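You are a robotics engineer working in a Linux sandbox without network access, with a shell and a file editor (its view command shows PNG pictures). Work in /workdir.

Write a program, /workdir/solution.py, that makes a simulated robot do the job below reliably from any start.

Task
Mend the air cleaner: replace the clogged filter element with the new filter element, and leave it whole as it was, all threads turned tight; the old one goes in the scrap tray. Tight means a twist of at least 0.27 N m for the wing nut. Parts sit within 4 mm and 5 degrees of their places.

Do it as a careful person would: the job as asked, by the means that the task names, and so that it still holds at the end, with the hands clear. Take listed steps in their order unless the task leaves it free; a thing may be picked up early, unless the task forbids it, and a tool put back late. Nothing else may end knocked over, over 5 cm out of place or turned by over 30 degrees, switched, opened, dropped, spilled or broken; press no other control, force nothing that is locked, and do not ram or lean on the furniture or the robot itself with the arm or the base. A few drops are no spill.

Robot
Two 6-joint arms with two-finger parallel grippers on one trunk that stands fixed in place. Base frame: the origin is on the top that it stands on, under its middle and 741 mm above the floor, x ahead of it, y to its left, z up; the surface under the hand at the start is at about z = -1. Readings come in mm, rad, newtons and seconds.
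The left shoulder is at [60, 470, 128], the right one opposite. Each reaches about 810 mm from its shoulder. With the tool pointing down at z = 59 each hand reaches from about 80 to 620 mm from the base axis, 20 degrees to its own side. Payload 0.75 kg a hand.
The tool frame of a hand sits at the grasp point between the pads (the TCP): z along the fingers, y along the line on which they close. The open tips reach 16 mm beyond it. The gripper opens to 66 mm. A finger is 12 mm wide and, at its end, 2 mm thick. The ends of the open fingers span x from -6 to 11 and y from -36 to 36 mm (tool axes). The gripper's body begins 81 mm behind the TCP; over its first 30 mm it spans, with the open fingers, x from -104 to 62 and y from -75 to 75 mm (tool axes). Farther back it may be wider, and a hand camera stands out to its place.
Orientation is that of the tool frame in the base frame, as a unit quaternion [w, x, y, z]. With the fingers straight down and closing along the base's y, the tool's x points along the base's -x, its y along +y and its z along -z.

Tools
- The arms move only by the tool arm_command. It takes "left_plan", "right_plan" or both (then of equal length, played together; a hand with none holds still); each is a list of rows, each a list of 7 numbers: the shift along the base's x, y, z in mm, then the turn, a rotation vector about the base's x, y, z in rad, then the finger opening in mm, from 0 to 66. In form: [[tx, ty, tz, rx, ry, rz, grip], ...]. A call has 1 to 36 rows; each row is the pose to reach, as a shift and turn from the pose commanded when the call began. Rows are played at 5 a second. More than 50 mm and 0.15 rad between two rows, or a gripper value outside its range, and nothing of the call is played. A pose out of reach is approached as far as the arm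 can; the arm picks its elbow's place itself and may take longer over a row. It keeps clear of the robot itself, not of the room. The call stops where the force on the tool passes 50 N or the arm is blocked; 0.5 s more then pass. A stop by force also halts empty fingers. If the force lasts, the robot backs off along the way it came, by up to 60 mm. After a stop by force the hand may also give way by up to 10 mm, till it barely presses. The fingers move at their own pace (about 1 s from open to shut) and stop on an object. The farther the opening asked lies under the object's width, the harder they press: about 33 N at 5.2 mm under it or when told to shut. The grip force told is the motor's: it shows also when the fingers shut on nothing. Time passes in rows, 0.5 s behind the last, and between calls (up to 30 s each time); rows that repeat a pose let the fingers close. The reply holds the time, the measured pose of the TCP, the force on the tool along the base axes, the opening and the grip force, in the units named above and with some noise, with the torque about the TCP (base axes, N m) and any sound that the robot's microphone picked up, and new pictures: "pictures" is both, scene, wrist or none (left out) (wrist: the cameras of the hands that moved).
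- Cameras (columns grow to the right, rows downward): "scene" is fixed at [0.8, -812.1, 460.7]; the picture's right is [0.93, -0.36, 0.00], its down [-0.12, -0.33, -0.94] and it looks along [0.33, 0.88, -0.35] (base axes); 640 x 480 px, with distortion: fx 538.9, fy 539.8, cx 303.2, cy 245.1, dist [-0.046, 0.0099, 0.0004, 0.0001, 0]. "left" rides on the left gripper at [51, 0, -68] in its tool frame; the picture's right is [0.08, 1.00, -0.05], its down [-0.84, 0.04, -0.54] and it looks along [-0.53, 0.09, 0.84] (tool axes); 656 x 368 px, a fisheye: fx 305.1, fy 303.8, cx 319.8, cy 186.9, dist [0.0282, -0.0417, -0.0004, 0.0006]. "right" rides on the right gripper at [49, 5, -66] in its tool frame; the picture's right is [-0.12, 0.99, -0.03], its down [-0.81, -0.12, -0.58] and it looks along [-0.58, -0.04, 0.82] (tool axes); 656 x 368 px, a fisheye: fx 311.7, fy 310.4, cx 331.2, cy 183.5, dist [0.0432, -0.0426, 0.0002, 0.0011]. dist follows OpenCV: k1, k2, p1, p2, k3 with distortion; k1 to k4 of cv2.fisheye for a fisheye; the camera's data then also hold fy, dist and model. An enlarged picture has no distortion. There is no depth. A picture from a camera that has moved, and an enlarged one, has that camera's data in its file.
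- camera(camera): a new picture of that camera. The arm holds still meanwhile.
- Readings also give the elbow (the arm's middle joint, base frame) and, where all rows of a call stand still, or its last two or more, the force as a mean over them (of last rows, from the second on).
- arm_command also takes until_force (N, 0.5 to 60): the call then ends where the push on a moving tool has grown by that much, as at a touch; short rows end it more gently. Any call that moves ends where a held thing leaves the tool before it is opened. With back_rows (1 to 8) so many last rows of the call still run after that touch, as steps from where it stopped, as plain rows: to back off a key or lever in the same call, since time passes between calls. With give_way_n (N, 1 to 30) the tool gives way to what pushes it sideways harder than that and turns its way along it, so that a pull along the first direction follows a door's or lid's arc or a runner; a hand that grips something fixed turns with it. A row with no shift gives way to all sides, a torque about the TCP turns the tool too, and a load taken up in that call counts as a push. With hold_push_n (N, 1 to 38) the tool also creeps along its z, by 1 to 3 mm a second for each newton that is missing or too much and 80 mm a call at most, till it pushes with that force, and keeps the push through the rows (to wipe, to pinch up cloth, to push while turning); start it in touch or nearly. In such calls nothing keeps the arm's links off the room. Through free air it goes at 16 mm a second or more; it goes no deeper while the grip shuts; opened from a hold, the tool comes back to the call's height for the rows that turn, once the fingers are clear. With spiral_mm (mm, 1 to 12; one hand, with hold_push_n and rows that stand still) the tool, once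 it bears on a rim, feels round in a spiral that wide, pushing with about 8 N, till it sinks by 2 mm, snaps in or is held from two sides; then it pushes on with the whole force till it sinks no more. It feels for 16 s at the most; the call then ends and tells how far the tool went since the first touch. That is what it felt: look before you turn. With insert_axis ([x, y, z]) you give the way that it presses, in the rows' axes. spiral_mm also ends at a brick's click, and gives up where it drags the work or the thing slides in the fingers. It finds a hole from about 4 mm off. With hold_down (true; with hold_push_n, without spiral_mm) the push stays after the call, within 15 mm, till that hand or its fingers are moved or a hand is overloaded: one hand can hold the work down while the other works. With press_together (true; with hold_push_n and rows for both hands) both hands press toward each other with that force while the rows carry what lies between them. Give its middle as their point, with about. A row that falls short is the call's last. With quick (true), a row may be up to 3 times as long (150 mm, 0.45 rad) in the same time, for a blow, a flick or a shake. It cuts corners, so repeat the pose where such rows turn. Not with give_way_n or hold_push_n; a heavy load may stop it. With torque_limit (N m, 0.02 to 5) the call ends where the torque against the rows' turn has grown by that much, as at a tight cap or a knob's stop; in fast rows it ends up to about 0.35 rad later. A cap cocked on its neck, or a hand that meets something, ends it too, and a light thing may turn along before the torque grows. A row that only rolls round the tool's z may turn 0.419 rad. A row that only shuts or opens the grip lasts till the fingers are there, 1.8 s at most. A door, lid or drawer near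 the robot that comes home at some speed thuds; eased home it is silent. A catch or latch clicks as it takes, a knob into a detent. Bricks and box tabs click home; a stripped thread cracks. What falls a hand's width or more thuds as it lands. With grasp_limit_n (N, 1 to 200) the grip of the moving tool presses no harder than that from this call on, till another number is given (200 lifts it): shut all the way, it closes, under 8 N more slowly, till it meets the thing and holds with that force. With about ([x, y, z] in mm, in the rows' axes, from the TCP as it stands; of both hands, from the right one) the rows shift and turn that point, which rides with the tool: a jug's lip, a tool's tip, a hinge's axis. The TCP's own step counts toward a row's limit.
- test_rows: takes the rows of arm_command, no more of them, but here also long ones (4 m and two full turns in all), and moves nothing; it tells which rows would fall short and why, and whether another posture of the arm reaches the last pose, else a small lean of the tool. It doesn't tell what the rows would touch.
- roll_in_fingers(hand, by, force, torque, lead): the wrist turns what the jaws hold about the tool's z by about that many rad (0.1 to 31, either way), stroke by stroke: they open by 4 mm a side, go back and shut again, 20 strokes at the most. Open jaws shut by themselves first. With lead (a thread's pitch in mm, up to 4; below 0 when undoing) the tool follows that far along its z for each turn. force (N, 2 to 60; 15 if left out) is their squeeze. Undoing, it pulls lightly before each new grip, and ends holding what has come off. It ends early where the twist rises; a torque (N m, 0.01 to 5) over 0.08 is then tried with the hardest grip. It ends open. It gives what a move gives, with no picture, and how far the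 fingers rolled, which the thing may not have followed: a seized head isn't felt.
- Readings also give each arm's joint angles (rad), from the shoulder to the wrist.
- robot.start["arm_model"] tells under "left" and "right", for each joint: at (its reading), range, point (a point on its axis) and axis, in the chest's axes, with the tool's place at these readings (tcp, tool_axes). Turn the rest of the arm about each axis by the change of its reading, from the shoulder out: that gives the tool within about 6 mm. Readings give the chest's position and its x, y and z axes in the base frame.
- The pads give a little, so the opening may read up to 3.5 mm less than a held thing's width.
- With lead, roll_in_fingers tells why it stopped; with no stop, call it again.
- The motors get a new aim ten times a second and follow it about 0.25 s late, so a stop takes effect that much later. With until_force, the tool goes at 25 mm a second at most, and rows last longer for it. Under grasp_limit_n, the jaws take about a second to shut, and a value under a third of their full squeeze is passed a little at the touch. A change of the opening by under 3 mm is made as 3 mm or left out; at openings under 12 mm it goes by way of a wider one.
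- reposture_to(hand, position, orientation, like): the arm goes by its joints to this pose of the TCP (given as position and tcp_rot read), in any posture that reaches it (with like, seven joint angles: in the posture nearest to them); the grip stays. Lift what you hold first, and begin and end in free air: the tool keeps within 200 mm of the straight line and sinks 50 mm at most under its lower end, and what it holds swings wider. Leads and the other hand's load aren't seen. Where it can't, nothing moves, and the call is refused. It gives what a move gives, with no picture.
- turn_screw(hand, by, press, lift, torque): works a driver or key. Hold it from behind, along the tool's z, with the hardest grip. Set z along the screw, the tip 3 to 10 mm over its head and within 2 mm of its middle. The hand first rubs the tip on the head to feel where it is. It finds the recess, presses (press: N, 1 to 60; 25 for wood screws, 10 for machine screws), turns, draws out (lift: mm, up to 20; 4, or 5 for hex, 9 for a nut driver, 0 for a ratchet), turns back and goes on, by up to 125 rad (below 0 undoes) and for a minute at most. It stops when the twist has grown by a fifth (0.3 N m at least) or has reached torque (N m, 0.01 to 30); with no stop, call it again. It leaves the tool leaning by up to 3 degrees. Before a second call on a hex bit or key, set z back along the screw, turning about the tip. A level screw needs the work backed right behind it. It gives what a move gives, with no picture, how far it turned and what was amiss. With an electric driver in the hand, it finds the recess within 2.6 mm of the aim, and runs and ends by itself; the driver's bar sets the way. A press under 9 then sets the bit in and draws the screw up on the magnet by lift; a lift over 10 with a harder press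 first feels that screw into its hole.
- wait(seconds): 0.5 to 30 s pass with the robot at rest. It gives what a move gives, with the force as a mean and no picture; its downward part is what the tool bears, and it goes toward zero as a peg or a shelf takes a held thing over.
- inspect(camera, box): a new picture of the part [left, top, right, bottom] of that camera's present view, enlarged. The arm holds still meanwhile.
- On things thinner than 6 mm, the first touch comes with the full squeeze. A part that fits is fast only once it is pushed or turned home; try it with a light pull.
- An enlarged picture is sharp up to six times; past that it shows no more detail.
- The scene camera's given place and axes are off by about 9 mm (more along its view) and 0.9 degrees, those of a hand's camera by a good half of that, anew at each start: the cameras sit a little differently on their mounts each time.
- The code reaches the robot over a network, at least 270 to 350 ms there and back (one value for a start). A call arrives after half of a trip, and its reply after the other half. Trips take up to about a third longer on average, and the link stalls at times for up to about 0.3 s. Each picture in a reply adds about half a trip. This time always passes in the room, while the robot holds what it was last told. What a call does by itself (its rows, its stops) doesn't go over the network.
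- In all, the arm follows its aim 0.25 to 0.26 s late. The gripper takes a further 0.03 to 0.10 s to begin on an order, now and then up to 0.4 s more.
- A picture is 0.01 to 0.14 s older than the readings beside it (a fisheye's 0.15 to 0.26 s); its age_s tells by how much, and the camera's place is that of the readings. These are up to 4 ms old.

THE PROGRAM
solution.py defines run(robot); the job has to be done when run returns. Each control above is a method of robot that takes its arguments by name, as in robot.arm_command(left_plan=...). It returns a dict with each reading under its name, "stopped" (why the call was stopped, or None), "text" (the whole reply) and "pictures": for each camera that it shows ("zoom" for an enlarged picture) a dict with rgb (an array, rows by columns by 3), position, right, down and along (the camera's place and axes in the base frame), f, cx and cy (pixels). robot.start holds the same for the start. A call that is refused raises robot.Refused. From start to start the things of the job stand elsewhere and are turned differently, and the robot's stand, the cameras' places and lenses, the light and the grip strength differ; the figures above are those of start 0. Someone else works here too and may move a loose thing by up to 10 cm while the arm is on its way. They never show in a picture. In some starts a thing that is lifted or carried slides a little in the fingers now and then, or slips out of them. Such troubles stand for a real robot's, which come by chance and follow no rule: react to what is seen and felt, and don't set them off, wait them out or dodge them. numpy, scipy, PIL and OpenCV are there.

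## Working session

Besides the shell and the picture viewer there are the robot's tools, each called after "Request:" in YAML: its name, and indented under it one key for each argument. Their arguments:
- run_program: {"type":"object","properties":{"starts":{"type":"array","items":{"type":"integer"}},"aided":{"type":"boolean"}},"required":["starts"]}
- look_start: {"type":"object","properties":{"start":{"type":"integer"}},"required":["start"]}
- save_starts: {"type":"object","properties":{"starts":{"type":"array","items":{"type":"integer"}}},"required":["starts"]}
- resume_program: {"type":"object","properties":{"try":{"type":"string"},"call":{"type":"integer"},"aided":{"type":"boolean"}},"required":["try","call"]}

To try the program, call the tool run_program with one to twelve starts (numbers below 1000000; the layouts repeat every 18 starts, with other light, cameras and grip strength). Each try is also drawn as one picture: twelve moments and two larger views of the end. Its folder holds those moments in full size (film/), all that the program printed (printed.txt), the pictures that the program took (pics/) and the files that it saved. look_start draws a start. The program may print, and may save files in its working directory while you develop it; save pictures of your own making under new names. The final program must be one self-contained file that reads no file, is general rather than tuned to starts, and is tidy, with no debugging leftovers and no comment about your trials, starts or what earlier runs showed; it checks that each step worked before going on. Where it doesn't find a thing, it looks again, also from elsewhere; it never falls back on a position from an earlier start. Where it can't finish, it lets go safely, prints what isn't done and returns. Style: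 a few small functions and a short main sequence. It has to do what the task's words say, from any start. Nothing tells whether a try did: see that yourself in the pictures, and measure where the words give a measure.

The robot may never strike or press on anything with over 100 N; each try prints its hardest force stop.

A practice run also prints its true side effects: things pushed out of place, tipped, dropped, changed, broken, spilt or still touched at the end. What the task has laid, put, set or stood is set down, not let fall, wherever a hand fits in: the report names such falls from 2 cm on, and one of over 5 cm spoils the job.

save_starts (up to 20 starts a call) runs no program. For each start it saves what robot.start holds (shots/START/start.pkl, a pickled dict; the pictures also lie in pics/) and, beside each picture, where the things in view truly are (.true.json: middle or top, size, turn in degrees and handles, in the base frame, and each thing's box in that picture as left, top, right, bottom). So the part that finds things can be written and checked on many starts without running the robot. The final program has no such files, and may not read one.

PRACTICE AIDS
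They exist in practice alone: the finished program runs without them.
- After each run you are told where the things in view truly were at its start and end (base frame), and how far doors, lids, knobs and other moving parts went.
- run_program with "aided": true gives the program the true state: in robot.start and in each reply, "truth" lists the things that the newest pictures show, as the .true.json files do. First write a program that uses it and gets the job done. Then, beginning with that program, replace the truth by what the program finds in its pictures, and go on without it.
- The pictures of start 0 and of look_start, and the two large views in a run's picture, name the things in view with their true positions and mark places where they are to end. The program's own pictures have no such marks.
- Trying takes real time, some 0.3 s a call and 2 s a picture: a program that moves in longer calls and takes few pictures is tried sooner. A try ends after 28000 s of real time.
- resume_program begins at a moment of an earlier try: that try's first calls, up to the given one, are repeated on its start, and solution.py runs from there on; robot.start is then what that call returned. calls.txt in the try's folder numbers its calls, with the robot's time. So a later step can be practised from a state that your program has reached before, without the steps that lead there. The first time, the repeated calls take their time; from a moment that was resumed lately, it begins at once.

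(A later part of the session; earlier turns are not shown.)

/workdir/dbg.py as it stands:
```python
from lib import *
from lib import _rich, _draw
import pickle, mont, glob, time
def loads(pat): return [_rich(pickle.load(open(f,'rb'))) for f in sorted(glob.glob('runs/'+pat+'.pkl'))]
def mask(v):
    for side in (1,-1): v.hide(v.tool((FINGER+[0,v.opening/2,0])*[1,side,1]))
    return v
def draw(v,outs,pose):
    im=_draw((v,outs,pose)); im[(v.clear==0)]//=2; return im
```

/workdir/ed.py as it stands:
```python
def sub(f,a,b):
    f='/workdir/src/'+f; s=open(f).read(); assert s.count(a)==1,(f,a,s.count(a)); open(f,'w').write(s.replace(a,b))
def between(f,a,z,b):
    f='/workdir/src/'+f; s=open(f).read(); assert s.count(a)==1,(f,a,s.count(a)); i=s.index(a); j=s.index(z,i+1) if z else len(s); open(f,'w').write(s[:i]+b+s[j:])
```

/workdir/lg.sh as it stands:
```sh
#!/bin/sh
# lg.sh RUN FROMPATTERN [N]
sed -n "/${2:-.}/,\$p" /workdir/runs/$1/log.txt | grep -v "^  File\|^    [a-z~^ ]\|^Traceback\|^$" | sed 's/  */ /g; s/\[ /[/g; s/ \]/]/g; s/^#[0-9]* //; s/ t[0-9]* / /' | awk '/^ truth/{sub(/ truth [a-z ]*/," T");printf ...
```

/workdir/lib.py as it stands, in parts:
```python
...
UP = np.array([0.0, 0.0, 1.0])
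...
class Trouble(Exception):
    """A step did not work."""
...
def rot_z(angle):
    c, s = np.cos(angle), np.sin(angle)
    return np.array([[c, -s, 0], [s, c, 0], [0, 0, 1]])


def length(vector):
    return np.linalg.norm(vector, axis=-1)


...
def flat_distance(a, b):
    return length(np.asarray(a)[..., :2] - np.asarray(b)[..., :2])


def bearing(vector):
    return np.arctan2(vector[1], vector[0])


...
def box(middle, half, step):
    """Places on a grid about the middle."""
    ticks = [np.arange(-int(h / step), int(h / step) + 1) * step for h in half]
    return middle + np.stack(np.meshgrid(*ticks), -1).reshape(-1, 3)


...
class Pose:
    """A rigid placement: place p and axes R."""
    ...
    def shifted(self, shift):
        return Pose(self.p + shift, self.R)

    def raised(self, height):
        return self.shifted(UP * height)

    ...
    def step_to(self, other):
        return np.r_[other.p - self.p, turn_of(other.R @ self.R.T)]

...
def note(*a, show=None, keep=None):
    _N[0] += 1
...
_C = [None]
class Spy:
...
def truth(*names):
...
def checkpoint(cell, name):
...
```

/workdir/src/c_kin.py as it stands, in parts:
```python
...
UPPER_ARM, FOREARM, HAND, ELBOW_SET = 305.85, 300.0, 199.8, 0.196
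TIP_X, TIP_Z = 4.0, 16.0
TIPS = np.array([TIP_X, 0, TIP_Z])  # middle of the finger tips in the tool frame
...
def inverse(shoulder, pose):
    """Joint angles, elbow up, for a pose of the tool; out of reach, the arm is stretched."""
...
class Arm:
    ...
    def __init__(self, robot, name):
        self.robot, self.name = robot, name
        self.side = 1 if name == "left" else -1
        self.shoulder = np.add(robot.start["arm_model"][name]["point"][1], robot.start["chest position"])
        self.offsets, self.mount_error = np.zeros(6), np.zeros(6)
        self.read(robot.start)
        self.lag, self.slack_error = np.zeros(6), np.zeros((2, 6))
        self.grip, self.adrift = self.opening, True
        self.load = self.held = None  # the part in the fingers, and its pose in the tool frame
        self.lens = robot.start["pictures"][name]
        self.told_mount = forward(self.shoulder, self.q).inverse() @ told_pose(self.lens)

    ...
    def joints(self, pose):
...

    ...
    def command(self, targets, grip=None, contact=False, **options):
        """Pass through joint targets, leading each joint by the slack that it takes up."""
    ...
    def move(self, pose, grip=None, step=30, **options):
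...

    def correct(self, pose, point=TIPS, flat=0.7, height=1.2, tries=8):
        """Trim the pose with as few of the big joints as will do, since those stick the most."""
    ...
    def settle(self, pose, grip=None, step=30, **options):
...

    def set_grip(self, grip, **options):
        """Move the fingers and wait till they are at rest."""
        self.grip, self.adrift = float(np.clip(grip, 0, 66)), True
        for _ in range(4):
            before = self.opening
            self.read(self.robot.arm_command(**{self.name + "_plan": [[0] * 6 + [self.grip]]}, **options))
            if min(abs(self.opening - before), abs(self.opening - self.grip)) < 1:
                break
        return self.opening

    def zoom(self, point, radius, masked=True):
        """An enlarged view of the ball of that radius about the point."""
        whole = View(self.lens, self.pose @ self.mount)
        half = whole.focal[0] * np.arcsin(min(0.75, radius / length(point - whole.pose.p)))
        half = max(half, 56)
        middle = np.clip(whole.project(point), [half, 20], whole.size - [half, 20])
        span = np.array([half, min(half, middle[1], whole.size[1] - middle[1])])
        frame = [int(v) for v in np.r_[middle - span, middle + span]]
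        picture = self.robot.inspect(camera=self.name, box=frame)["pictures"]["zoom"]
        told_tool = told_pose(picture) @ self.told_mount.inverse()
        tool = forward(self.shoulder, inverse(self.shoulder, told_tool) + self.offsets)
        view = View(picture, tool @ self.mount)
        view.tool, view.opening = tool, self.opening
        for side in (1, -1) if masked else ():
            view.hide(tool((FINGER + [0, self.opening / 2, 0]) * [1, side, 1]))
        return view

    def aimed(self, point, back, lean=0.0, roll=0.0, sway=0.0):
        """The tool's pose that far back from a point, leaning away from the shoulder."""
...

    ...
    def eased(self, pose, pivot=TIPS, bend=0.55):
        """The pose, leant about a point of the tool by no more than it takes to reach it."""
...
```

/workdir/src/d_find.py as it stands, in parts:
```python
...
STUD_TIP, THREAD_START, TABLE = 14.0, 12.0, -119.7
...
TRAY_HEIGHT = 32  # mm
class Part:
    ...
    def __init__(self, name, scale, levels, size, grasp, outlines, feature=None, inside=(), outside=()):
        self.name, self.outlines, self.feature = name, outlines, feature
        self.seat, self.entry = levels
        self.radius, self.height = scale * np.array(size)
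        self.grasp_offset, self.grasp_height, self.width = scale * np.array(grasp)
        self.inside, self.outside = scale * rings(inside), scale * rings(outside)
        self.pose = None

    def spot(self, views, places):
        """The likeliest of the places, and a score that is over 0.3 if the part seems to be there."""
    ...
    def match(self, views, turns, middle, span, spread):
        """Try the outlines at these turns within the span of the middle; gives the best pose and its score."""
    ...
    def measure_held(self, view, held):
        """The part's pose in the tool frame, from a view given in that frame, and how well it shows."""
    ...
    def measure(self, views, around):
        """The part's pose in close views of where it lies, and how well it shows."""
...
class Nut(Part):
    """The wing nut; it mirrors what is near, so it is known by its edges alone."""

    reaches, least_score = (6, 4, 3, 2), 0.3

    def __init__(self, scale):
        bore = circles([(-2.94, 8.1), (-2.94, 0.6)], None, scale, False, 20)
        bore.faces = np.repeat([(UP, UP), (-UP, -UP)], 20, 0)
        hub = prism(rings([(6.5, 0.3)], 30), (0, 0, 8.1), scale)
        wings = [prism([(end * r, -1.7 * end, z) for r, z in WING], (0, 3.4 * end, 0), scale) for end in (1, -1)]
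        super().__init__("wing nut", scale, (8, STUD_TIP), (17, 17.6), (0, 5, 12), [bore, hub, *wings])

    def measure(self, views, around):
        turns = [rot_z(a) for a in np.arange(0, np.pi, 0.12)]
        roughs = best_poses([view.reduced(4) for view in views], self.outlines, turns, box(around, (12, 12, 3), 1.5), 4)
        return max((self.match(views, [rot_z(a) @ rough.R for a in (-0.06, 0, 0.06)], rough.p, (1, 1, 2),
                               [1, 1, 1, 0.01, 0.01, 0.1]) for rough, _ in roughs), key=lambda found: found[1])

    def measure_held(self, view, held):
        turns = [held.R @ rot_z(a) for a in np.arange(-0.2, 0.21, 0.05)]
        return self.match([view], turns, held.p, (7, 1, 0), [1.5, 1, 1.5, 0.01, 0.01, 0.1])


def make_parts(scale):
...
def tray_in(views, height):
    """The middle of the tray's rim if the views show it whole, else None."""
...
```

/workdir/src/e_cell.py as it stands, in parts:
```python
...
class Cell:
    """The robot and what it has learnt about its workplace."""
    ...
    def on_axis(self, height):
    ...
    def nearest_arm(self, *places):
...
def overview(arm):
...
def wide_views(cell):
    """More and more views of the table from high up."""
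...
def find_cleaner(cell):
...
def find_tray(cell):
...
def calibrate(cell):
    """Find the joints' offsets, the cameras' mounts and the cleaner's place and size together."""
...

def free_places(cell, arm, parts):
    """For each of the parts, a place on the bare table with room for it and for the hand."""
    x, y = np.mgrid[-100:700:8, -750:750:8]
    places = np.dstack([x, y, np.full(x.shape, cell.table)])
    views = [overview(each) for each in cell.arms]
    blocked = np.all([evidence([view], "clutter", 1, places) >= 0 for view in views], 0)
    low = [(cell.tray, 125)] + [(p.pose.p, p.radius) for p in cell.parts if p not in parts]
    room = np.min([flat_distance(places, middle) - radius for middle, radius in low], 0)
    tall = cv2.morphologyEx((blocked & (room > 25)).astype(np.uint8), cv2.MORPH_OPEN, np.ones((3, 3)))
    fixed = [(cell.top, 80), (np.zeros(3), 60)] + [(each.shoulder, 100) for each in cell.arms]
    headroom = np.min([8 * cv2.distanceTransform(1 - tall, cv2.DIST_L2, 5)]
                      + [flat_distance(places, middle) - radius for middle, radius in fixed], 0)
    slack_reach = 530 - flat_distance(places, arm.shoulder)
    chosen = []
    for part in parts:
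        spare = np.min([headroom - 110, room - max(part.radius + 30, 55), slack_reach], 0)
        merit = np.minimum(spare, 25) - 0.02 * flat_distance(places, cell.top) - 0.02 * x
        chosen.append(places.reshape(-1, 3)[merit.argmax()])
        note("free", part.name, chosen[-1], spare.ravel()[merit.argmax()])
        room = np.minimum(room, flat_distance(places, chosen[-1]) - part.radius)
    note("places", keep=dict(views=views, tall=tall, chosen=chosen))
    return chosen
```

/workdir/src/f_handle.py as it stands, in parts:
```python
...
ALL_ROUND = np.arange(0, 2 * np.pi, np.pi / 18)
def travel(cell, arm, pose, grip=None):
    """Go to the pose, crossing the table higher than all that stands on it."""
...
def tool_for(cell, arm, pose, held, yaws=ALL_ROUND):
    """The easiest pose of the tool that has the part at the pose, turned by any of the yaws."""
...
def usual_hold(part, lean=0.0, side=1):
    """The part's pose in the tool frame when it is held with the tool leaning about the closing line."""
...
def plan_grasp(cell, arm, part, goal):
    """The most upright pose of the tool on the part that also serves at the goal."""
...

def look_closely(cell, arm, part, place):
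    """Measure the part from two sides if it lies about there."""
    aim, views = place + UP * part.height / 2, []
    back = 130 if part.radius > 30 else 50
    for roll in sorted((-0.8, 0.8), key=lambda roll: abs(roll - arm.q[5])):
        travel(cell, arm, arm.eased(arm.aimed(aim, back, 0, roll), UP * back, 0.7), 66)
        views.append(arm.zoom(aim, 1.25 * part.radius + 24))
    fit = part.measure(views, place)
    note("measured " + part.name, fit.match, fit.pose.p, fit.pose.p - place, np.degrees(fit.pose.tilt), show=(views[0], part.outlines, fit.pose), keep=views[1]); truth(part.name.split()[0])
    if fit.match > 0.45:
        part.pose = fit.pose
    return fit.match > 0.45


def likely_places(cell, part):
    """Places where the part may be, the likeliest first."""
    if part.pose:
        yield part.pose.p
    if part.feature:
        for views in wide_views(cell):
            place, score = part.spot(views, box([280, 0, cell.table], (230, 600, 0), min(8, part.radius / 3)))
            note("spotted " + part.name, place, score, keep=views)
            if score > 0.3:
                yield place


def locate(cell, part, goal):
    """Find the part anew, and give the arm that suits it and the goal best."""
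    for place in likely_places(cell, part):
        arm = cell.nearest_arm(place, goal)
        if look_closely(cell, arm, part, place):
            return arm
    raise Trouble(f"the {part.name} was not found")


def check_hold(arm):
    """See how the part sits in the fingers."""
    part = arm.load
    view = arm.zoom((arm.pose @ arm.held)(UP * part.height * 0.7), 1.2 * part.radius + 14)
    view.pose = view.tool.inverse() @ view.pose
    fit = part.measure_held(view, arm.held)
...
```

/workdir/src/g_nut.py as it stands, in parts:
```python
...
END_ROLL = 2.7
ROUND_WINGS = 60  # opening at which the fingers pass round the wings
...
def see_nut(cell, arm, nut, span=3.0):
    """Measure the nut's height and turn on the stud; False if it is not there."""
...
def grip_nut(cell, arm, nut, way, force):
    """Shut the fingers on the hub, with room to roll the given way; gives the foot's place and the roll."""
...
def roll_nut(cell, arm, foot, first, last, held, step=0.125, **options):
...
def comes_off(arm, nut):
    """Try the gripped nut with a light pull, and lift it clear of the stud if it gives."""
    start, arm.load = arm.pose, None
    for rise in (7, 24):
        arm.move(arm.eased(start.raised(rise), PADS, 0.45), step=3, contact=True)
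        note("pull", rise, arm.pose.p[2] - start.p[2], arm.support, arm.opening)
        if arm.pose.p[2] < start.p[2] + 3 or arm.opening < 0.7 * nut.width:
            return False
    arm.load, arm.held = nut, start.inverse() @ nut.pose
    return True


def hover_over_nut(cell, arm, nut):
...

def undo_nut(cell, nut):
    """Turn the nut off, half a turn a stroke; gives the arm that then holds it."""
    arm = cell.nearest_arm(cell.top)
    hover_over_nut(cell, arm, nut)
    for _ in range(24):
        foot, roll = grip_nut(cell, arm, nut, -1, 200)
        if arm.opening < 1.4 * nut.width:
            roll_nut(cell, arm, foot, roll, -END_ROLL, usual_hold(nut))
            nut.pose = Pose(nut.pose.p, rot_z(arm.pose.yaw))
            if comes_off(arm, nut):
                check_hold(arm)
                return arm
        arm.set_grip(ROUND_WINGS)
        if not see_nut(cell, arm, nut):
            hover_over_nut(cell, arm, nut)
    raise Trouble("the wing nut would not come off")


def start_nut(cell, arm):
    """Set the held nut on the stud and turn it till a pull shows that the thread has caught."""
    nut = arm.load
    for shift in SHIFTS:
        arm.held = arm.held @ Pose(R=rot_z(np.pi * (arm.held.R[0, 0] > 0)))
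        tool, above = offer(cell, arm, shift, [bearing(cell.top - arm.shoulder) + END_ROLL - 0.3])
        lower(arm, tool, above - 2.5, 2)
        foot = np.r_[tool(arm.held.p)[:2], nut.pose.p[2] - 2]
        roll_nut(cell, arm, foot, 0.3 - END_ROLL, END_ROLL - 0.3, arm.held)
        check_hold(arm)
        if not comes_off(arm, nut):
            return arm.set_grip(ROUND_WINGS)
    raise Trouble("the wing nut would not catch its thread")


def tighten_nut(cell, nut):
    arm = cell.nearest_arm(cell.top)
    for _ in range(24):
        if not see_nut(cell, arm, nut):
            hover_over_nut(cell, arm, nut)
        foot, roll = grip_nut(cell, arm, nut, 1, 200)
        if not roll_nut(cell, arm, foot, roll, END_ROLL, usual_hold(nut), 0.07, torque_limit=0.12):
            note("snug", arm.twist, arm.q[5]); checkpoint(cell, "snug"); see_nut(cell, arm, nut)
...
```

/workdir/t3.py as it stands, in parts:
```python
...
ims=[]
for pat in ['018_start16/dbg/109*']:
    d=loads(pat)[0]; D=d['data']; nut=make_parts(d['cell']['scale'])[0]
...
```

View /tmp/m.jpg

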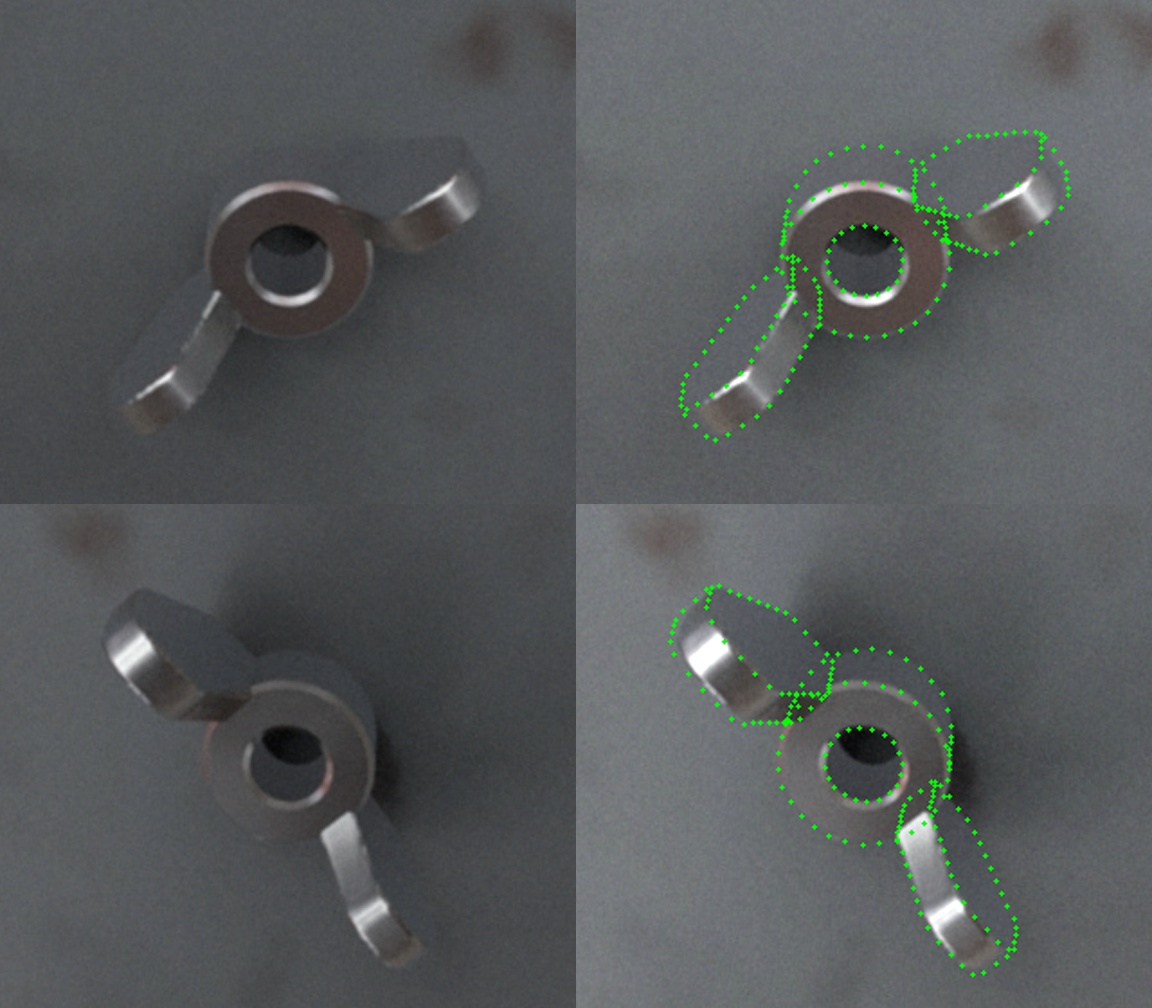

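```bash
cd /workdir && python3 - <<'E'
from dbg import *
d=loads('018_start16/dbg/109*')[0]; print(d['truth']['wing nut'])
from ed import *
between('f_handle.py','def look_closely',None,'''def look_closely(cell, arm, part, place):
    """Measure the part from two sides if it lies about there."""
    aim, views = place + UP * part.height / 2, []
    back = 130 if part.radius > 30 else 50
    for roll in sorted((-0.8, 0.8), key=lambda roll: abs(roll - arm.q[5])):
        travel(cell, arm, arm.eased(arm.aimed(aim, back, 0, roll), UP * back, 0.7), 66)
        views.append(arm.zoom(aim, 1.25 * part.radius + 24))
    pose, score = part.measure(views, place)
    note("measured " + part.name, score, pose.p, pose.p - place, np.degrees(pose.tilt), show=(views[0], part.outlines, pose), keep=views[1]); truth(part.name.split()[0])
    if score > part.least_score:
        part.pose = pose
    return score > part.least_score


def likely_places(cell, part):
    """Places where the part may be, the likeliest first."""
    if part.pose:
        yield part.pose.p
    if part.feature:
        for views in wide_views(cell):
            place, score = part.spot(views, box([280, 0, cell.table], (230, 600, 0), min(8, part.radius / 3)))
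            note("spotted " + part.name, place, score, keep=views)
            if score > 0.3:
                yield place


def locate(cell, part, goal):
    """Find the part anew, and give the arm that suits it and the goal best."""
    for place in likely_places(cell, part):
        arm = cell.nearest_arm(place, goal)
        if flat_distance(arm.shoulder, place) < FULL_REACH and look_closely(cell, arm, part, place):
            return arm
    raise Trouble(f"the {part.name} was not found")


def check_hold(arm):
    """See how the part sits in the fingers."""
    part = arm.load
    view = arm.zoom((arm.pose @ arm.held)(UP * part.height * 0.7), 1.2 * part.radius + 14)
    view.pose = view.tool.inverse() @ view.pose
    held, score = part.measure_held(view, arm.grasped)
    note("held " + part.name, score, arm.opening, held.p, arm.held.step_to(held) * [1, 1, 1, 57, 57, 57], show=(view, part.outlines, held), keep=arm.grasped); truth(part.name.split()[0])
    if score > part.least_score:
        arm.held = held
    part.pose = arm.pose @ arm.held


def take(cell, arm, part, goal):
    """Pick the part up, clear of the stud if it is on it."""
    tool = plan_grasp(cell, arm, part, goal)
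    travel(cell, arm, tool.raised(32), 66)
    view = arm.zoom(part.pose(UP * part.height * 0.7), 1.2 * part.radius + 14)
    pose, score = part.match([view], [part.pose.R], part.pose.p, (3, 3, 0), [2, 2, 1, 0.01, 0.01, 0.01])
    note("hover " + part.name, score, pose.p - part.pose.p, show=(view, part.outlines, pose)); truth(part.name.split()[0])
    if score < part.least_score:
        raise Trouble(f"the {part.name} is no longer where it was")
    arm.set_grip(part.width + 22)
    if not arm.move(tool, step=5):
        raise Trouble(f"the hand met something on its way to the {part.name}")
    arm.correct(tool, flat=1.2, height=1.5)
    if not 0.7 * part.width < arm.set_grip(0, grasp_limit_n=200) < 1.2 * part.width + 3:
        raise Trouble(f"the fingers missed the {part.name}")
    arm.has(part, arm.pose)
    on_stud = flat_distance(part.pose.p, cell.top) < 45
    rise = cell.on_axis(STUD_TIP)[2] - part.pose.p[2] + 12 if on_stud else 25
    arm.command([arm.joints(arm.eased(tool.raised(z), arm.held.p)) for z in np.arange(3, rise + 4, 4)], contact=True)
    check_hold(arm)


def lower(arm, tool, above, below):
    """Step down towards the pose till something bears the load; gives how high over the pose that is."""
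    least = np.inf
    for z in np.arange(above, -below, -2.5):
        whole = arm.move(arm.eased(tool.raised(z), arm.held.p, 0.5), step=2, contact=True)
        height = arm.pose(arm.held.p)[2] - tool(arm.held.p)[2]
        least = min(least, arm.support)
        if not whole or height - z > 8 or (height - z > 2.2 and arm.support > max(least, 3) + 7):
            break
    note("lowered", z, height, arm.support, least)
    return height


def let_go(arm):
    """Ease off, open the fingers and draw them out upwards."""
    part, arm.load = arm.load, None
    arm.command([arm.q], contact=True)
    arm.set_grip(arm.opening + 16)
    arm.move(arm.eased(arm.pose.raised(part.height + 12)), step=6)


def set_down(cell, arm, place, above=8):
    """Set the load down at the place; False if something is in the way."""
    part = arm.load
    travel(cell, arm, tool_for(cell, arm, Pose(place), arm.held).raised(above + 22))
    check_hold(arm)
    tool = tool_for(cell, arm, Pose(place), arm.held)
    arm.settle(arm.eased(tool.raised(above + 2)), step=8, point=arm.held.p, flat=2.5, height=3)
    if lower(arm, tool, above, 25) > 14:
        arm.move(arm.eased(arm.pose.raised(25)), step=8)
        return False
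    let_go(arm)
    part.pose = Pose(np.r_[part.pose.p[:2], place[2]])
    return True


def put_aside(cell, arm):
    part = arm.load
    for _ in range(3):
        if part.aside is not None and set_down(cell, arm, part.aside):
            return
        choose_places(cell, arm, [part])
    raise Trouble(f"there is no room to put the {part.name} down")


def offers(cell, arm, yaws=ALL_ROUND):
    """Lower the load towards its seat, each time a little elsewhere; gives the tool's pose with the load seated."""
    part = arm.load
    seat = Pose(cell.on_axis(part.seat))
    above = (part.entry - part.seat) * cell.scale + 5
    clear = (STUD_TIP - part.seat) * cell.scale + 14 + 0.15 * part.radius
    travel(cell, arm, arm.eased(tool_for(cell, arm, seat, arm.held, yaws).raised(clear), arm.held.p))
    check_hold(arm)
    for shift in ((0, 0), (0, 0), (2, 0), (-2, 0), (0, 2), (0, -2)):
        tool = tool_for(cell, arm, seat, arm.held, yaws)
        tool = tool.shifted(tool.R @ [*shift, 0] * [1, 1, 0])
        now = part.pose.p[2] - seat.p[2]
        way = [arm.eased(tool.raised(z), arm.held.p, 0.5) for z in np.linspace(max(now, above), above, 12)]
        arm.move(way[0], step=5)
        arm.command([arm.joints(pose) for pose in way[1:]])
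        arm.correct(way[-1], arm.held.p, flat=0.8, height=3)
        lower(arm, tool, above - 2.5, 12)
        check_hold(arm)
        note("offered", part.name, part.pose.p - seat.p, np.degrees(part.pose.tilt))
        yield tool


def is_seated(cell, part, within=3.0, tilt=0.07):
    return length(part.pose.p - cell.on_axis(part.seat)) < within and part.pose.tilt < tilt


def put_on(cell, arm):
    """Lower the load over the stud onto its seat."""
    for _ in offers(cell, arm):
        if is_seated(cell, arm.load, 6, 0.2):
            return let_go(arm)
    raise Trouble(f"the {arm.load.name} would not go onto its seat")


def see_tray(cell, arm):
    """Look, past the load if there is one, at where the tray is now."""
    for roll in (0, 0.8, -0.8, 1.6, -1.6):
        pose = arm.aimed(cell.tray, 250, 0.15, roll)
        travel(cell, arm, pose @ Pose(arm.held.p * [0, 2, 0]) if arm.load else pose)
        view = arm.zoom(cell.tray, 260)
        tray = tray_in([view], cell.tray[2])
        note("tray now", tray, show=(view,)); truth("tray")
        if tray is not None:
            cell.tray = tray
            return
    find_tray(cell)


def put_in_tray(cell, arm):
    for _ in range(4):
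        see_tray(cell, arm)
        if set_down(cell, arm, cell.tray - UP * (TRAY_HEIGHT - 4), TRAY_HEIGHT + 6):
            return
    raise Trouble(f"the {arm.load.name} would not go into the tray")


def free_hands(cell):
    """Put down what the hands hold, and take them up."""
    for arm in cell.arms:
        if arm.load:
            put_aside(cell, arm)
        elif arm.pose.p[2] < 230:
            arm.set_grip(max(arm.opening + 16, 36))
            arm.move(arm.eased(arm.pose.raised(45)), step=8)


def bring(cell, part, goal, put, is_there):
    """Carry the part to the goal, as often as it takes till it is seen there."""
    for _ in range(7):
        try:
            arm = locate(cell, part, goal)
            if is_there(arm):
                return
            take(cell, arm, part, goal)
            put(cell, arm)
        except Trouble as trouble:
            note("TROUBLE", trouble); truth(part.name.split()[0])
            free_hands(cell)
    raise Trouble(f"the {part.name} could not be brought to its place")


def clear_away(cell, part):
    bring(cell, part, part.aside, put_aside, lambda arm: part.pose.p[2] < cell.table + 10)


def scrap(cell, part):
    def in_tray(arm):
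        if part.pose.p[2] > cell.table + 12 or part.pose.tilt > 0.1:
            return False
        see_tray(cell, arm)
        return flat_distance(part.pose.p, cell.tray) < 45

    bring(cell, part, cell.tray, put_in_tray, in_tray)


def fit_on(cell, part):
    bring(cell, part, cell.on_axis(part.seat), put_on, lambda arm: is_seated(cell, part))
''')
sub('c_kin.py','''        self.load = self.held = None  # the part in the fingers, and its pose in the tool frame
''','''        self.load = None  # the part in the fingers
        self.grasped = self.held = None  # its pose in the tool frame: when it was taken, and as last seen
''')
sub('c_kin.py','''    def zoom(self''','''    def has(self, part, tool):
        """Note that the part was gripped with the tool at that pose; the fingers centre what they grip."""
        self.load, self.held = part, tool.inverse() @ part.pose
        self.held.p[1] = np.sign(self.held.p[1]) * part.grasp_offset
        self.grasped = self.held

    def zoom(self''')
sub('c_kin.py','''            if min(abs(self.opening - before), abs(self.opening - self.grip)) < 1:
                break
''','''            if min(abs(self.opening - before), abs(self.opening - self.grip)) < 1:
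                break
        if length(p0.p - self.pose.p) > 2: note("  grip shift", grip, (self.pose.p - p0.p) @ p0.R)
''')
sub('c_kin.py','''66)), True
        for''','''66)), True
        p0 = self.pose
        for''')
sub('c_kin.py','TIP_X, TIP_Z =','FULL_REACH = 700  # from the shoulder, with the hand leaning out\nTIP_X, TIP_Z =')
sub('d_find.py','''        self.pose = None
''','''        self.pose = self.aside = None
''')
sub('e_cell.py','def free_places','def choose_places')
sub('e_cell.py','''    chosen = []
''','')
sub('e_cell.py','np.minimum(spare, 25)','np.minimum(spare, 10)')
between('e_cell.py','        chosen.append(',None,'''        part.aside = places.reshape(-1, 3)[merit.argmax()]
        note("free", part.name, part.aside, spare.ravel()[merit.argmax()])
        room = np.minimum(room, flat_distance(places, part.aside) - part.radius)
    note("places", keep=dict(views=views, tall=tall, chosen=[p.aside for p in parts]))
''')
sub('g_nut.py','''    arm.load, arm.held = nut, start.inverse() @ nut.pose
''','''    arm.has(nut, start)
''')
between('g_nut.py','def undo_nut',None,'''def undo_nut(cell, nut):
    """Turn the nut off, half a turn a stroke, and put it aside."""
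    arm = cell.nearest_arm(cell.top)
    hover_over_nut(cell, arm, nut)
    for _ in range(24):
        foot, roll = grip_nut(cell, arm, nut, -1, 200)
        if arm.opening < 1.4 * nut.width:
            roll_nut(cell, arm, foot, roll, -END_ROLL, usual_hold(nut))
            nut.pose = Pose(nut.pose.p, rot_z(arm.pose.yaw))
            if comes_off(arm, nut):
                return put_aside(cell, arm)
        arm.set_grip(ROUND_WINGS)
        if not see_nut(cell, arm, nut):
            hover_over_nut(cell, arm, nut)
    raise Trouble("the wing nut would not come off")


def start_nut(cell, arm):
    """Set the held nut on the stud and turn it till a pull shows that the thread has caught."""
    nut = arm.load
    arm.grasped = arm.held = arm.held @ Pose(R=rot_z(np.pi * (arm.held.R[0, 0] > 0)))
    for tool in offers(cell, arm, [bearing(cell.top - arm.shoulder) + END_ROLL - 0.3]):
        foot = np.r_[tool(arm.held.p)[:2], nut.pose.p[2] - 2]
        roll_nut(cell, arm, foot, 0.3 - END_ROLL, END_ROLL - 0.3, arm.held)
        check_hold(arm)
        if not comes_off(arm, nut):
            arm.set_grip(ROUND_WINGS)
            return
    raise Trouble("the wing nut would not catch its thread")


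def screw_on(cell, nut):
    bring(cell, nut, cell.top, start_nut, lambda arm: is_seated(cell, nut, 7))
    checkpoint(cell, "started")
    arm = cell.nearest_arm(cell.top)
    for _ in range(24):
        if not see_nut(cell, arm, nut):
            hover_over_nut(cell, arm, nut)
        foot, roll = grip_nut(cell, arm, nut, 1, 200)
        if not roll_nut(cell, arm, foot, roll, END_ROLL, usual_hold(nut), 0.07, torque_limit=0.12):
            note("snug", arm.twist, arm.q[5]); checkpoint(cell, "snug"); see_nut(cell, arm, nut)
            return
        note("stroke", arm.twist)
        arm.set_grip(ROUND_WINGS)
''')
E
cat > src/z_main.py <<'E'


@guarded
def run(robot):
    cell = _C[0] = Cell(Spy(robot))
    find_cleaner(cell)
    calibrate(cell)
    cell.parts = nut, washer, lid, old, new = make_parts(cell.scale)
    for part in (nut, washer, lid, old):
        part.pose = Pose(cell.on_axis(part.seat))
    find_tray(cell)
    locate(cell, new, cell.top)
    choose_places(cell, cell.nearest_arm(cell.top), [lid, washer, nut]); checkpoint(cell, "cal")
    undo_nut(cell, nut)
    for part in (nut, washer, lid):
        clear_away(cell, part); checkpoint(cell, "parked_" + part.name[:3])
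    arm = cell.nearest_arm(cell.top)
    for back in (140, 240):
        travel(cell, arm, arm.eased(arm.aimed(nut.pose.p, back), UP * back, 0.7), 66); note("nutfar", keep=arm.zoom(nut.pose.p + [30, 30, 0], 150))
    note("nutfar", keep=overview(arm))
    scrap(cell, old); checkpoint(cell, "scrapped")
    for part in (new, lid, washer):
        fit_on(cell, part); checkpoint(cell, "on_" + part.name[:3])
    screw_on(cell, nut)
E
sh build.sh; cp src/z_main.py main_full.py
```

```text
{'name': 'wing nut', 'centre': [400.0, -659.0, 8.0], 'size': [40.0, 15.0, 22.0], 'yaw': -38.0, 'tilt': 0, 'foot_top_z': [-3.0, 19.0]}
```

Request:
run_program:
  starts: [13,5,7,16,0,3]
  aided: true

```text
start 13: the program ran to its end; ended at 1111 s after 557 calls; force stops 0; side effects: ac nut is still touched; picture: runs/019_start13/film.png
truly, at the start (base frame, mm): new filter element middle [291.0, 294.0, 13.0], turned -26.0 degrees; air cleaner lid middle [271.0, -44.0, 123.0], turned -101.0 degrees; sealing washer middle [271.0, -44.0, 142.0], turned -101.0 degrees; wing nut middle [271.0, -44.0, 158.0], turned -101.0 degrees; clogged filter element middle [271.0, -44.0, 94.0], turned -101.0 degrees; scrap top [155.0, -241.0, -6.0], turned -94.0 degrees; scrap tray middle [155.0, -241.0, 6.0], turned -94.0 degrees; air cleaner leaflet middle [500.0, -346.0, 129.0], turned -100.0 degrees
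truly, at the end (base frame, mm): new filter element middle [271.0, -45.0, 94.0], turned -127.0 degrees; air cleaner lid middle [272.0, -45.0, 123.0], turned -100.0 degrees; sealing washer middle [271.0, -45.0, 142.0], turned -90.0 degrees; wing nut middle [271.0, -44.0, 158.0], turned -55.0 degrees; clogged filter element middle [154.0, -240.0, 16.0], turned -100.0 degrees; scrap top [155.0, -241.0, -6.0], turned -94.0 degrees; scrap tray middle [155.0, -241.0, 6.0], turned -94.0 degrees; air cleaner leaflet middle [501.0, -346.0, 129.0], turned -100.0 degrees

start 5: the program ran to its end; ended at 1055 s after 539 calls; force stops 0; side effects: ac nut is still touched; picture: runs/019_start5/film.png
truly, at the start (base frame, mm): new filter element middle [361.0, -309.0, 15.0], turned -83.0 degrees; air cleaner lid middle [399.0, 26.0, 120.0], turned -94.0 degrees; sealing washer middle [399.0, 26.0, 138.0], turned -94.0 degrees; wing nut middle [399.0, 26.0, 153.0], turned -112.0 degrees; clogged filter element middle [399.0, 26.0, 92.0], turned -94.0 degrees; scrap top [387.0, 379.0, -2.0], turned -90.0 degrees; scrap tray middle [387.0, 379.0, 11.0], turned -90.0 degrees; air cleaner leaflet middle [641.0, -74.0, 125.0], turned -84.0 degrees
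truly, at the end (base frame, mm): new filter element middle [401.0, 26.0, 92.0], turned 19.0 degrees; air cleaner lid middle [400.0, 26.0, 120.0], turned -92.0 degrees; sealing washer middle [400.0, 26.0, 138.0], turned -81.0 degrees; wing nut middle [399.0, 26.0, 152.0], turned -14.0 degrees; clogged filter element middle [393.0, 377.0, 19.0], turned 6.0 degrees; scrap top [387.0, 379.0, -2.0], turned -90.0 degrees; air cleaner leaflet middle [641.0, -74.0, 125.0], turned -84.0 degrees; scrap tray middle [387.0, 379.0, 11.0], turned -90.0 degrees

start 7: the program ran to its end; ended at 1272 s after 631 calls; force stops 0; side effects: ac nut is still touched; picture: runs/019_start7/film.png
truly, at the start (base frame, mm): new filter element middle [373.0, -368.0, 22.0], turned -1.0 degrees; air cleaner lid middle [384.0, -88.0, 135.0], turned -91.0 degrees; sealing washer middle [384.0, -88.0, 154.0], turned -91.0 degrees; wing nut middle [384.0, -88.0, 170.0], turned 16.0 degrees; clogged filter element middle [384.0, -88.0, 105.0], turned -91.0 degrees; scrap top [372.0, 229.0, 4.0], turned -97.0 degrees; scrap tray middle [372.0, 229.0, 15.0], turned -97.0 degrees
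truly, at the end (base frame, mm): new filter element middle [385.0, -88.0, 105.0], turned 27.0 degrees; air cleaner lid middle [385.0, -87.0, 135.0], turned -85.0 degrees; sealing washer middle [384.0, -89.0, 154.0], turned -101.0 degrees; wing nut middle [384.0, -88.0, 169.0], turned -43.0 degrees; clogged filter element middle [374.0, 223.0, 26.0], turned -90.0 degrees; scrap top [372.0, 229.0, 4.0], turned -97.0 degrees; scrap tray middle [372.0, 229.0, 15.0], turned -97.0 degrees; air cleaner leaflet middle [695.0, -304.0, 130.0], turned -92.0 degrees

start 16: the program ran to its end; ended at 1219 s after 592 calls; force stops 0; side effects: ac nut is still touched; picture: runs/019_start16/film.png
truly, at the start (base frame, mm): new filter element middle [215.0, -268.0, 19.0], turned -7.0 degrees; air cleaner lid middle [313.0, -126.0, 131.0], turned -101.0 degrees; sealing washer middle [313.0, -126.0, 150.0], turned -101.0 degrees; wing nut middle [313.0, -126.0, 166.0], turned -101.0 degrees; clogged filter element middle [313.0, -126.0, 102.0], turned -101.0 degrees; scrap top [359.0, 216.0, 1.0], turned -113.0 degrees; air cleaner leaflet middle [537.0, -349.0, 123.0], turned -113.0 degrees; scrap tray middle [359.0, 216.0, 13.0], turned -113.0 degrees
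truly, at the end (base frame, mm): new filter element middle [314.0, -126.0, 102.0], turned 13.0 degrees; air cleaner lid middle [312.0, -125.0, 131.0], turned -100.0 degrees; sealing washer middle [313.0, -126.0, 150.0], turned -93.0 degrees; wing nut middle [313.0, -126.0, 166.0], turned 20.0 degrees; clogged filter element middle [365.0, 217.0, 23.0], turned -49.0 degrees; scrap top [359.0, 216.0, 1.0], turned -113.0 degrees; air cleaner leaflet middle [537.0, -349.0, 123.0], turned -113.0 degrees; scrap tray middle [359.0, 216.0, 13.0], turned -113.0 degrees

start 0: the program ran to its end; ended at 1045 s after 542 calls; force stops 0; side effects: ac nut is still touched; picture: runs/019_start0/film.png
truly, at the start (base frame, mm): new filter element middle [195.0, -300.0, 18.0], turned 165.0 degrees; air cleaner lid middle [359.0, -46.0, 116.0], turned -101.0 degrees; sealing washer middle [359.0, -46.0, 133.0], turned -101.0 degrees; wing nut middle [359.0, -46.0, 146.0], turned -101.0 degrees; clogged filter element middle [359.0, -46.0, 91.0], turned -101.0 degrees; scrap top [385.0, 304.0, 3.0], turned -114.0 degrees; scrap tray middle [385.0, 304.0, 16.0], turned -114.0 degrees; air cleaner leaflet middle [596.0, -249.0, 133.0], turned -103.0 degrees
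truly, at the end (base frame, mm): new filter element middle [360.0, -45.0, 91.0], turned 156.0 degrees; air cleaner lid middle [360.0, -46.0, 116.0], turned -50.0 degrees; sealing washer middle [359.0, -46.0, 133.0], turned -105.0 degrees; wing nut middle [359.0, -46.0, 146.0], turned -139.0 degrees; clogged filter element middle [388.0, 300.0, 23.0], turned -141.0 degrees; scrap top [385.0, 304.0, 3.0], turned -114.0 degrees; air cleaner leaflet middle [596.0, -249.0, 133.0], turned -103.0 degrees; scrap tray middle [385.0, 304.0, 16.0], turned -114.0 degrees

start 3: the program ran to its end; ended at 963 s after 526 calls; force stops 0; side effects: ac nut is still touched; picture: runs/019_start3/film.png
truly, at the start (base frame, mm): new filter element middle [259.0, -286.0, 19.0], turned 173.0 degrees; air cleaner lid middle [382.0, 19.0, 125.0], turned -84.0 degrees; sealing washer middle [382.0, 19.0, 143.0], turned -84.0 degrees; wing nut middle [382.0, 19.0, 157.0], turned -84.0 degrees; clogged filter element middle [382.0, 19.0, 97.0], turned -84.0 degrees; scrap top [322.0, 361.0, 2.0], turned -77.0 degrees; scrap tray middle [322.0, 361.0, 13.0], turned -77.0 degrees
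truly, at the end (base frame, mm): new filter element middle [384.0, 19.0, 97.0], turned -97.0 degrees; air cleaner lid middle [383.0, 19.0, 125.0], turned -84.0 degrees; sealing washer middle [383.0, 20.0, 143.0], turned -80.0 degrees; wing nut middle [382.0, 19.0, 161.0], turned 149.0 degrees; clogged filter element middle [323.0, 366.0, 23.0], turned 17.0 degrees; scrap top [322.0, 361.0, 2.0], turned -77.0 degrees; air cleaner leaflet middle [625.0, -265.0, 123.0], turned -77.0 degrees; scrap tray middle [322.0, 361.0, 14.0], turned -77.0 degrees
```

```bash
cd /workdir; for s in 13 5 7 16 0 3; do echo "== $s"; ./lg.sh 019_start$s | grep "TROUBLE\|refused\|grip shift\|  !\| ! \|snug\|started" | cut -c1-110; echo "offers: $(./lg.sh 019_start$s | grep offered | awk '{printf "%s ",$3}')"; done; ./lg.sh 019_start3 "CHECKPOINT on_sea"
```

```text
== 13
c64 grip shift 60 [1.07 -0.19 -9.93]
c73 grip shift 60 [0.35 0.07 -10.61]
c82 grip shift 60 [1.66 0.17 -5.42]
c88 grip shift 0 [2.12 0.08 2.44]
 ! c98 stopped in row 6 (right hand): the held thing left the tool; the commanded pose is now the measured one
c105 grip shift 0 [0.12 0.35 2.21]
 ! c108 stopped in row 6 (right hand): the held thing left the tool; the commanded pose is now the measured on
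c118 grip shift 60 [0.14 0.05 -5.99]
c126 grip shift 60 [0.4 -0.03 -5.2]
c134 grip shift 60 [-0.19 0.38 -5.19]
c142 grip shift 60 [0.97 -0.09 -5.11]
c165 grip shift 29.7 [-0.13 -7. 0.24]
c200 grip shift 43.0 [-0.21 -5.34 0.05]
c218 grip shift 0 [-0.02 0.24 2.5]
c257 grip shift 39.1 [-0.19 -0.66 2.29]
c261 grip shift 0 [0.24 0.18 2.3]
c422 grip shift 0 [0.03 3.01 0.64]
c445 grip shift 42.6 [0.19 5.11 -0.32]
c487 grip shift 60 [0.79 0.1 -5.92]
CHECKPOINT started call 492
c501 grip shift 60 [-0.34 -1.03 -3.41]
 ! c556 stopped in row 16 (right hand): the torque grew by the amount asked; the commanded pose is now the mea
c556 snug 0.12 2.03
CHECKPOINT snug call 556
offers: new lid sealing wing 
== 5
c63 grip shift 0 [-1.13 -0.53 3.88]
c72 grip shift 60 [1.17 0.45 -3.51]
c82 grip shift 60 [-0.05 0.19 -2.36]
c90 grip shift 60 [0.85 -0.32 -6.83]
c98 grip shift 60 [-0.35 0.24 -4.33]
c104 grip shift 0 [-0.9 -3.97 1.16]
c107 grip shift 60 [-1.14 -2.02 0.05]
c150 grip shift 29.0 [0.55 -2.68 -0.24]
c169 grip shift 0 [-0.77 -0.35 -2.28]
c204 grip shift 0 [0.06 0.61 2.11]
c248 grip shift 0 [0.35 -1.03 2.65]
c347 grip shift 0 [0.95 0.01 1.9]
c398 grip shift 0 [-0.34 6.09 0.44]
c462 grip shift 60 [1.06 0.94 -7.05]
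CHECKPOINT started call 467
c476 grip shift 60 [-2.65 -1.77 -0.26]
c484 grip shift 60 [-1.59 -1.66 -0.1]
c492 grip shift 60 [-2.62 -1.28 1.]
c508 grip shift 60 [-1.12 -2.48 -0.01]
c516 grip shift 60 [-2.07 -1.09 0.01]
 ! c538 stopped in row 3 (left hand): the torque grew by the amount asked; the commanded pose is now the measu
c538 snug 0.14 -0.61
CHECKPOINT snug call 538
offers: new lid sealing wing 
== 7
c175 grip shift 0 [-1.38 1.14 1.14]
 ! c184 stopped in row 11 (right hand): the arm was blocked; the commanded pose is now the measured one
c294 grip shift 39.31 [1.21 -0.09 2.08]
 ! c400 stopped in row 6 (right hand): the held thing left the tool; the commanded pose is now the measured on
c400 TROUBLE the lid slipped out of the fingers T[177.0, -89.0, 14.0] yaw -65.0 tilt 0 [0.0, 29.0]
CHECKPOINT started call 539
 ! c630 stopped in row 10 (right hand): the torque grew by the amount asked; the commanded pose is now the mea
c630 snug 0.06 1.66
CHECKPOINT snug call 630
offers: new lid sealing wing 
== 16
c76 grip shift 60 [0.62 0.17 -6.71]
 ! c85 stopped in row 6 (right hand): the held thing left the tool; the commanded pose is now the measured one
 ! c95 stopped in row 5 (right hand): the held thing left the tool; the commanded pose is now the measured one
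c102 grip shift 0 [0.46 -0.51 2.28]
 ! c105 stopped in row 3 (right hand): the held thing left the tool; the commanded pose is now the measured on
c112 grip shift 0 [-0.04 0.09 2.55]
 ! c115 stopped in row 4 (right hand): the held thing left the tool; the commanded pose is now the measured on
c122 grip shift 0 [-0.21 -0.09 2.32]
 ! c125 stopped in row 7 (right hand): the held thing left the tool; the commanded pose is now the measured on
c132 grip shift 0 [-0.38 -0.25 3.03]
 ! c135 stopped in row 6 (right hand): the held thing left the tool; the commanded pose is now the measured on
 ! c145 stopped in row 7 (right hand): the held thing left the tool; the commanded pose is now the measured on
 ! c155 stopped in row 6 (right hand): the held thing left the tool; the commanded pose is now the measured on
c165 grip shift 60 [0.45 -0.03 -5.07]
c189 grip shift 29.8 [-0.27 -5.34 -0.11]
c286 grip shift 39.25 [1.19 -0.72 3.38]
c394 grip shift 0 [0.08 -0.79 1.85]
 ! c506 stopped in row 6 (right hand): the held thing left the tool; the commanded pose is now the measured on
CHECKPOINT started call 512
c517 grip shift 0 [0.05 -1.24 1.73]
c520 grip shift 60 [-0.56 -2.11 -2.83]
c536 grip shift 60 [-1.59 -2.54 0.72]
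c544 grip shift 60 [-1.26 -2.17 0.45]
c560 grip shift 60 [-0.98 -3.15 -0.32]
c568 grip shift 60 [-0.75 -1.4 1.37]
c576 grip shift 60 [-0.73 -2.68 -0.19]
c584 grip shift 60 [-2.03 -2.77 0.41]
 ! c591 stopped in row 3 (right hand): the torque grew by the amount asked; the commanded pose is now the meas
c591 snug 0.19 1.12
CHECKPOINT snug call 591
offers: new lid sealing wing 
== 0
c65 grip shift 0 [-0.79 0.08 3.08]
c93 grip shift 60 [1.15 -0.21 -3.19]
c101 grip shift 60 [0.39 0.52 -4.7]
c107 grip shift 0 [1.05 -0.07 2.35]
c116 grip shift 60 [0.35 1. -4.19]
c124 grip shift 60 [0.61 0.4 -4.18]
c140 grip shift 60 [0.84 0.27 -2.4]
c402 grip shift 0 [0.03 2.69 0.5]
c424 grip shift 39.5 [0.79 2.77 -0.42]
c462 grip shift 60 [-0.11 0.37 -2.77]
CHECKPOINT started call 467
c477 grip shift 60 [0.74 0.04 -3.62]
 ! c541 stopped in row 26 (right hand): the torque grew by the amount asked; the commanded pose is now the mea
c541 snug -0.2 0.84
CHECKPOINT snug call 541
offers: new lid sealing wing 
== 3
c63 grip shift 0 [0.19 -0.93 2.68]
c73 grip shift 60 [1.65 -0.35 -4.19]
c79 grip shift 0 [-0.01 1.43 -2.74]
c90 grip shift 60 [-0.99 1.24 -2.94]
c98 grip shift 60 [0.5 0.93 -2.18]
c106 grip shift 60 [0.65 0.34 -4.51]
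c122 grip shift 60 [-0.09 -0.48 -3.3]
c130 grip shift 60 [-0.41 -0.22 -3.85]
c139 grip shift 60 [0.24 -0.44 -2.12]
c144 grip shift 0 [0.2 -0.69 3.89]
c169 grip shift 29.0 [0.19 -7.51 -0.02]
c264 grip shift 38.3 [-0.22 0.21 2.57]
c320 TROUBLE the new element is no longer where it was T[310.0, -236.0, 19.0] yaw 173.0 tilt 0 [-2.0, 40.0]
c434 grip shift 0 [0.25 -5.26 0.1]
c457 grip shift 41.2 [0.11 -6.47 -0.39]
CHECKPOINT started call 502
c514 grip shift 60 [-2.85 -1.4 -2.19]
 ! c525 stopped in row 3 (left hand): the torque grew by the amount asked; the commanded pose is now the measu
c525 snug 0.08 -0.43
CHECKPOINT snug call 525
offers: new lid sealing wing 

CHECKPOINT on_sea call 463
c468 measured wing nut 0.58 [441.52 217.49 -1.13] [-0.19 0.27 0.3] 0.13 T[439.0, 217.0, 9.0] yaw 149.0 tilt 0 [-2.0, 19.0]
c468 grasp wing nut left lean 0.0 cost 0.0 [-0.61 0.52 1.56 0.06 1.07 -0.05]
c470 hover wing nut 0.47 [-0.06 -0.18 -0.11] T[439.0, 217.0, 9.0] yaw 149.0 tilt 0 [-2.0, 19.0]
c477 held wing nut 0.55 13.0 [4.06 0.21 17.18] [-0.3 0.21 0.09 -0.16 -0.09 -0.86] T[441.0, 217.0, 37.0] yaw 149.0 tilt 0 [27.0, 47.0]
c482 held wing nut 0.43 13.0 [4.3 0.11 16.96] [0.24 -0.1 -0.22 -0.28 0.15 1.01] T[382.0, 21.0, 186.0] yaw -97.0 tilt 9 [173.0, 199.0]
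c491 lowered -5.52 4.58 1.3 -4.0
c492 held wing nut 0.51 13.0 [3.3 0. 16.44] [-1. -0.11 -0.52 0.38 -0.44 0.05] T[382.0, 20.0, 163.0] yaw -96.0 tilt 5 [152.0, 175.0]
c492 offered wing nut [0.19 -0.02 5.03] 5.19
c495 held wing nut 0.37 13.5 [2.32 1.21 16.96] [-0.98 1.21 0.52 -0.09 0.36 2.68] T[382.0, 19.0, 162.0] yaw -13.0 tilt 0 [152.0, 172.0]
c496 pull 7 0.11 -9.2 13.5
c502 measured wing nut 0.66 [386.3 19.52 152.82] [0.19 1.71 1.71] 0.3 T[382.0, 19.0, 162.0] yaw -13.0 tilt 0 [152.0, 172.0]
CHECKPOINT started call 502
c503 nut 0.66 [0.4 0. 3.18] 166.73 T[382.0, 19.0, 162.0] yaw -13.0 tilt 0 [152.0, 172.0]
c509 corrected 4 [0.23 -0.34 1.16 -0.55 -0.67 0.16]
c511 gripped 13.5 -0.71
c513 stroke -0.06
c514 grip shift 60 [-2.85 -1.4 -2.19]
c515 nut 0.63 [-0.4 -0.4 3.88] 151.26 T[382.0, 19.0, 161.0] yaw 150.0 tilt 0 [151.0, 172.0]
c522 corrected 5 [0.52 -0.03 -0.05 -0.43 -0.18 -0.09]
c524 gripped 13.2 -0.44
 ! c525 stopped in row 3 (left hand): the torque grew by the amount asked; the commanded pose is now the measured one
c525 snug 0.08 -0.43
CHECKPOINT snug call 525
c526 nut 0.6 [0.4 0. 3.18] 149.54 T[382.0, 19.0, 161.0] yaw 149.0 tilt 0 [151.0, 172.0]
```

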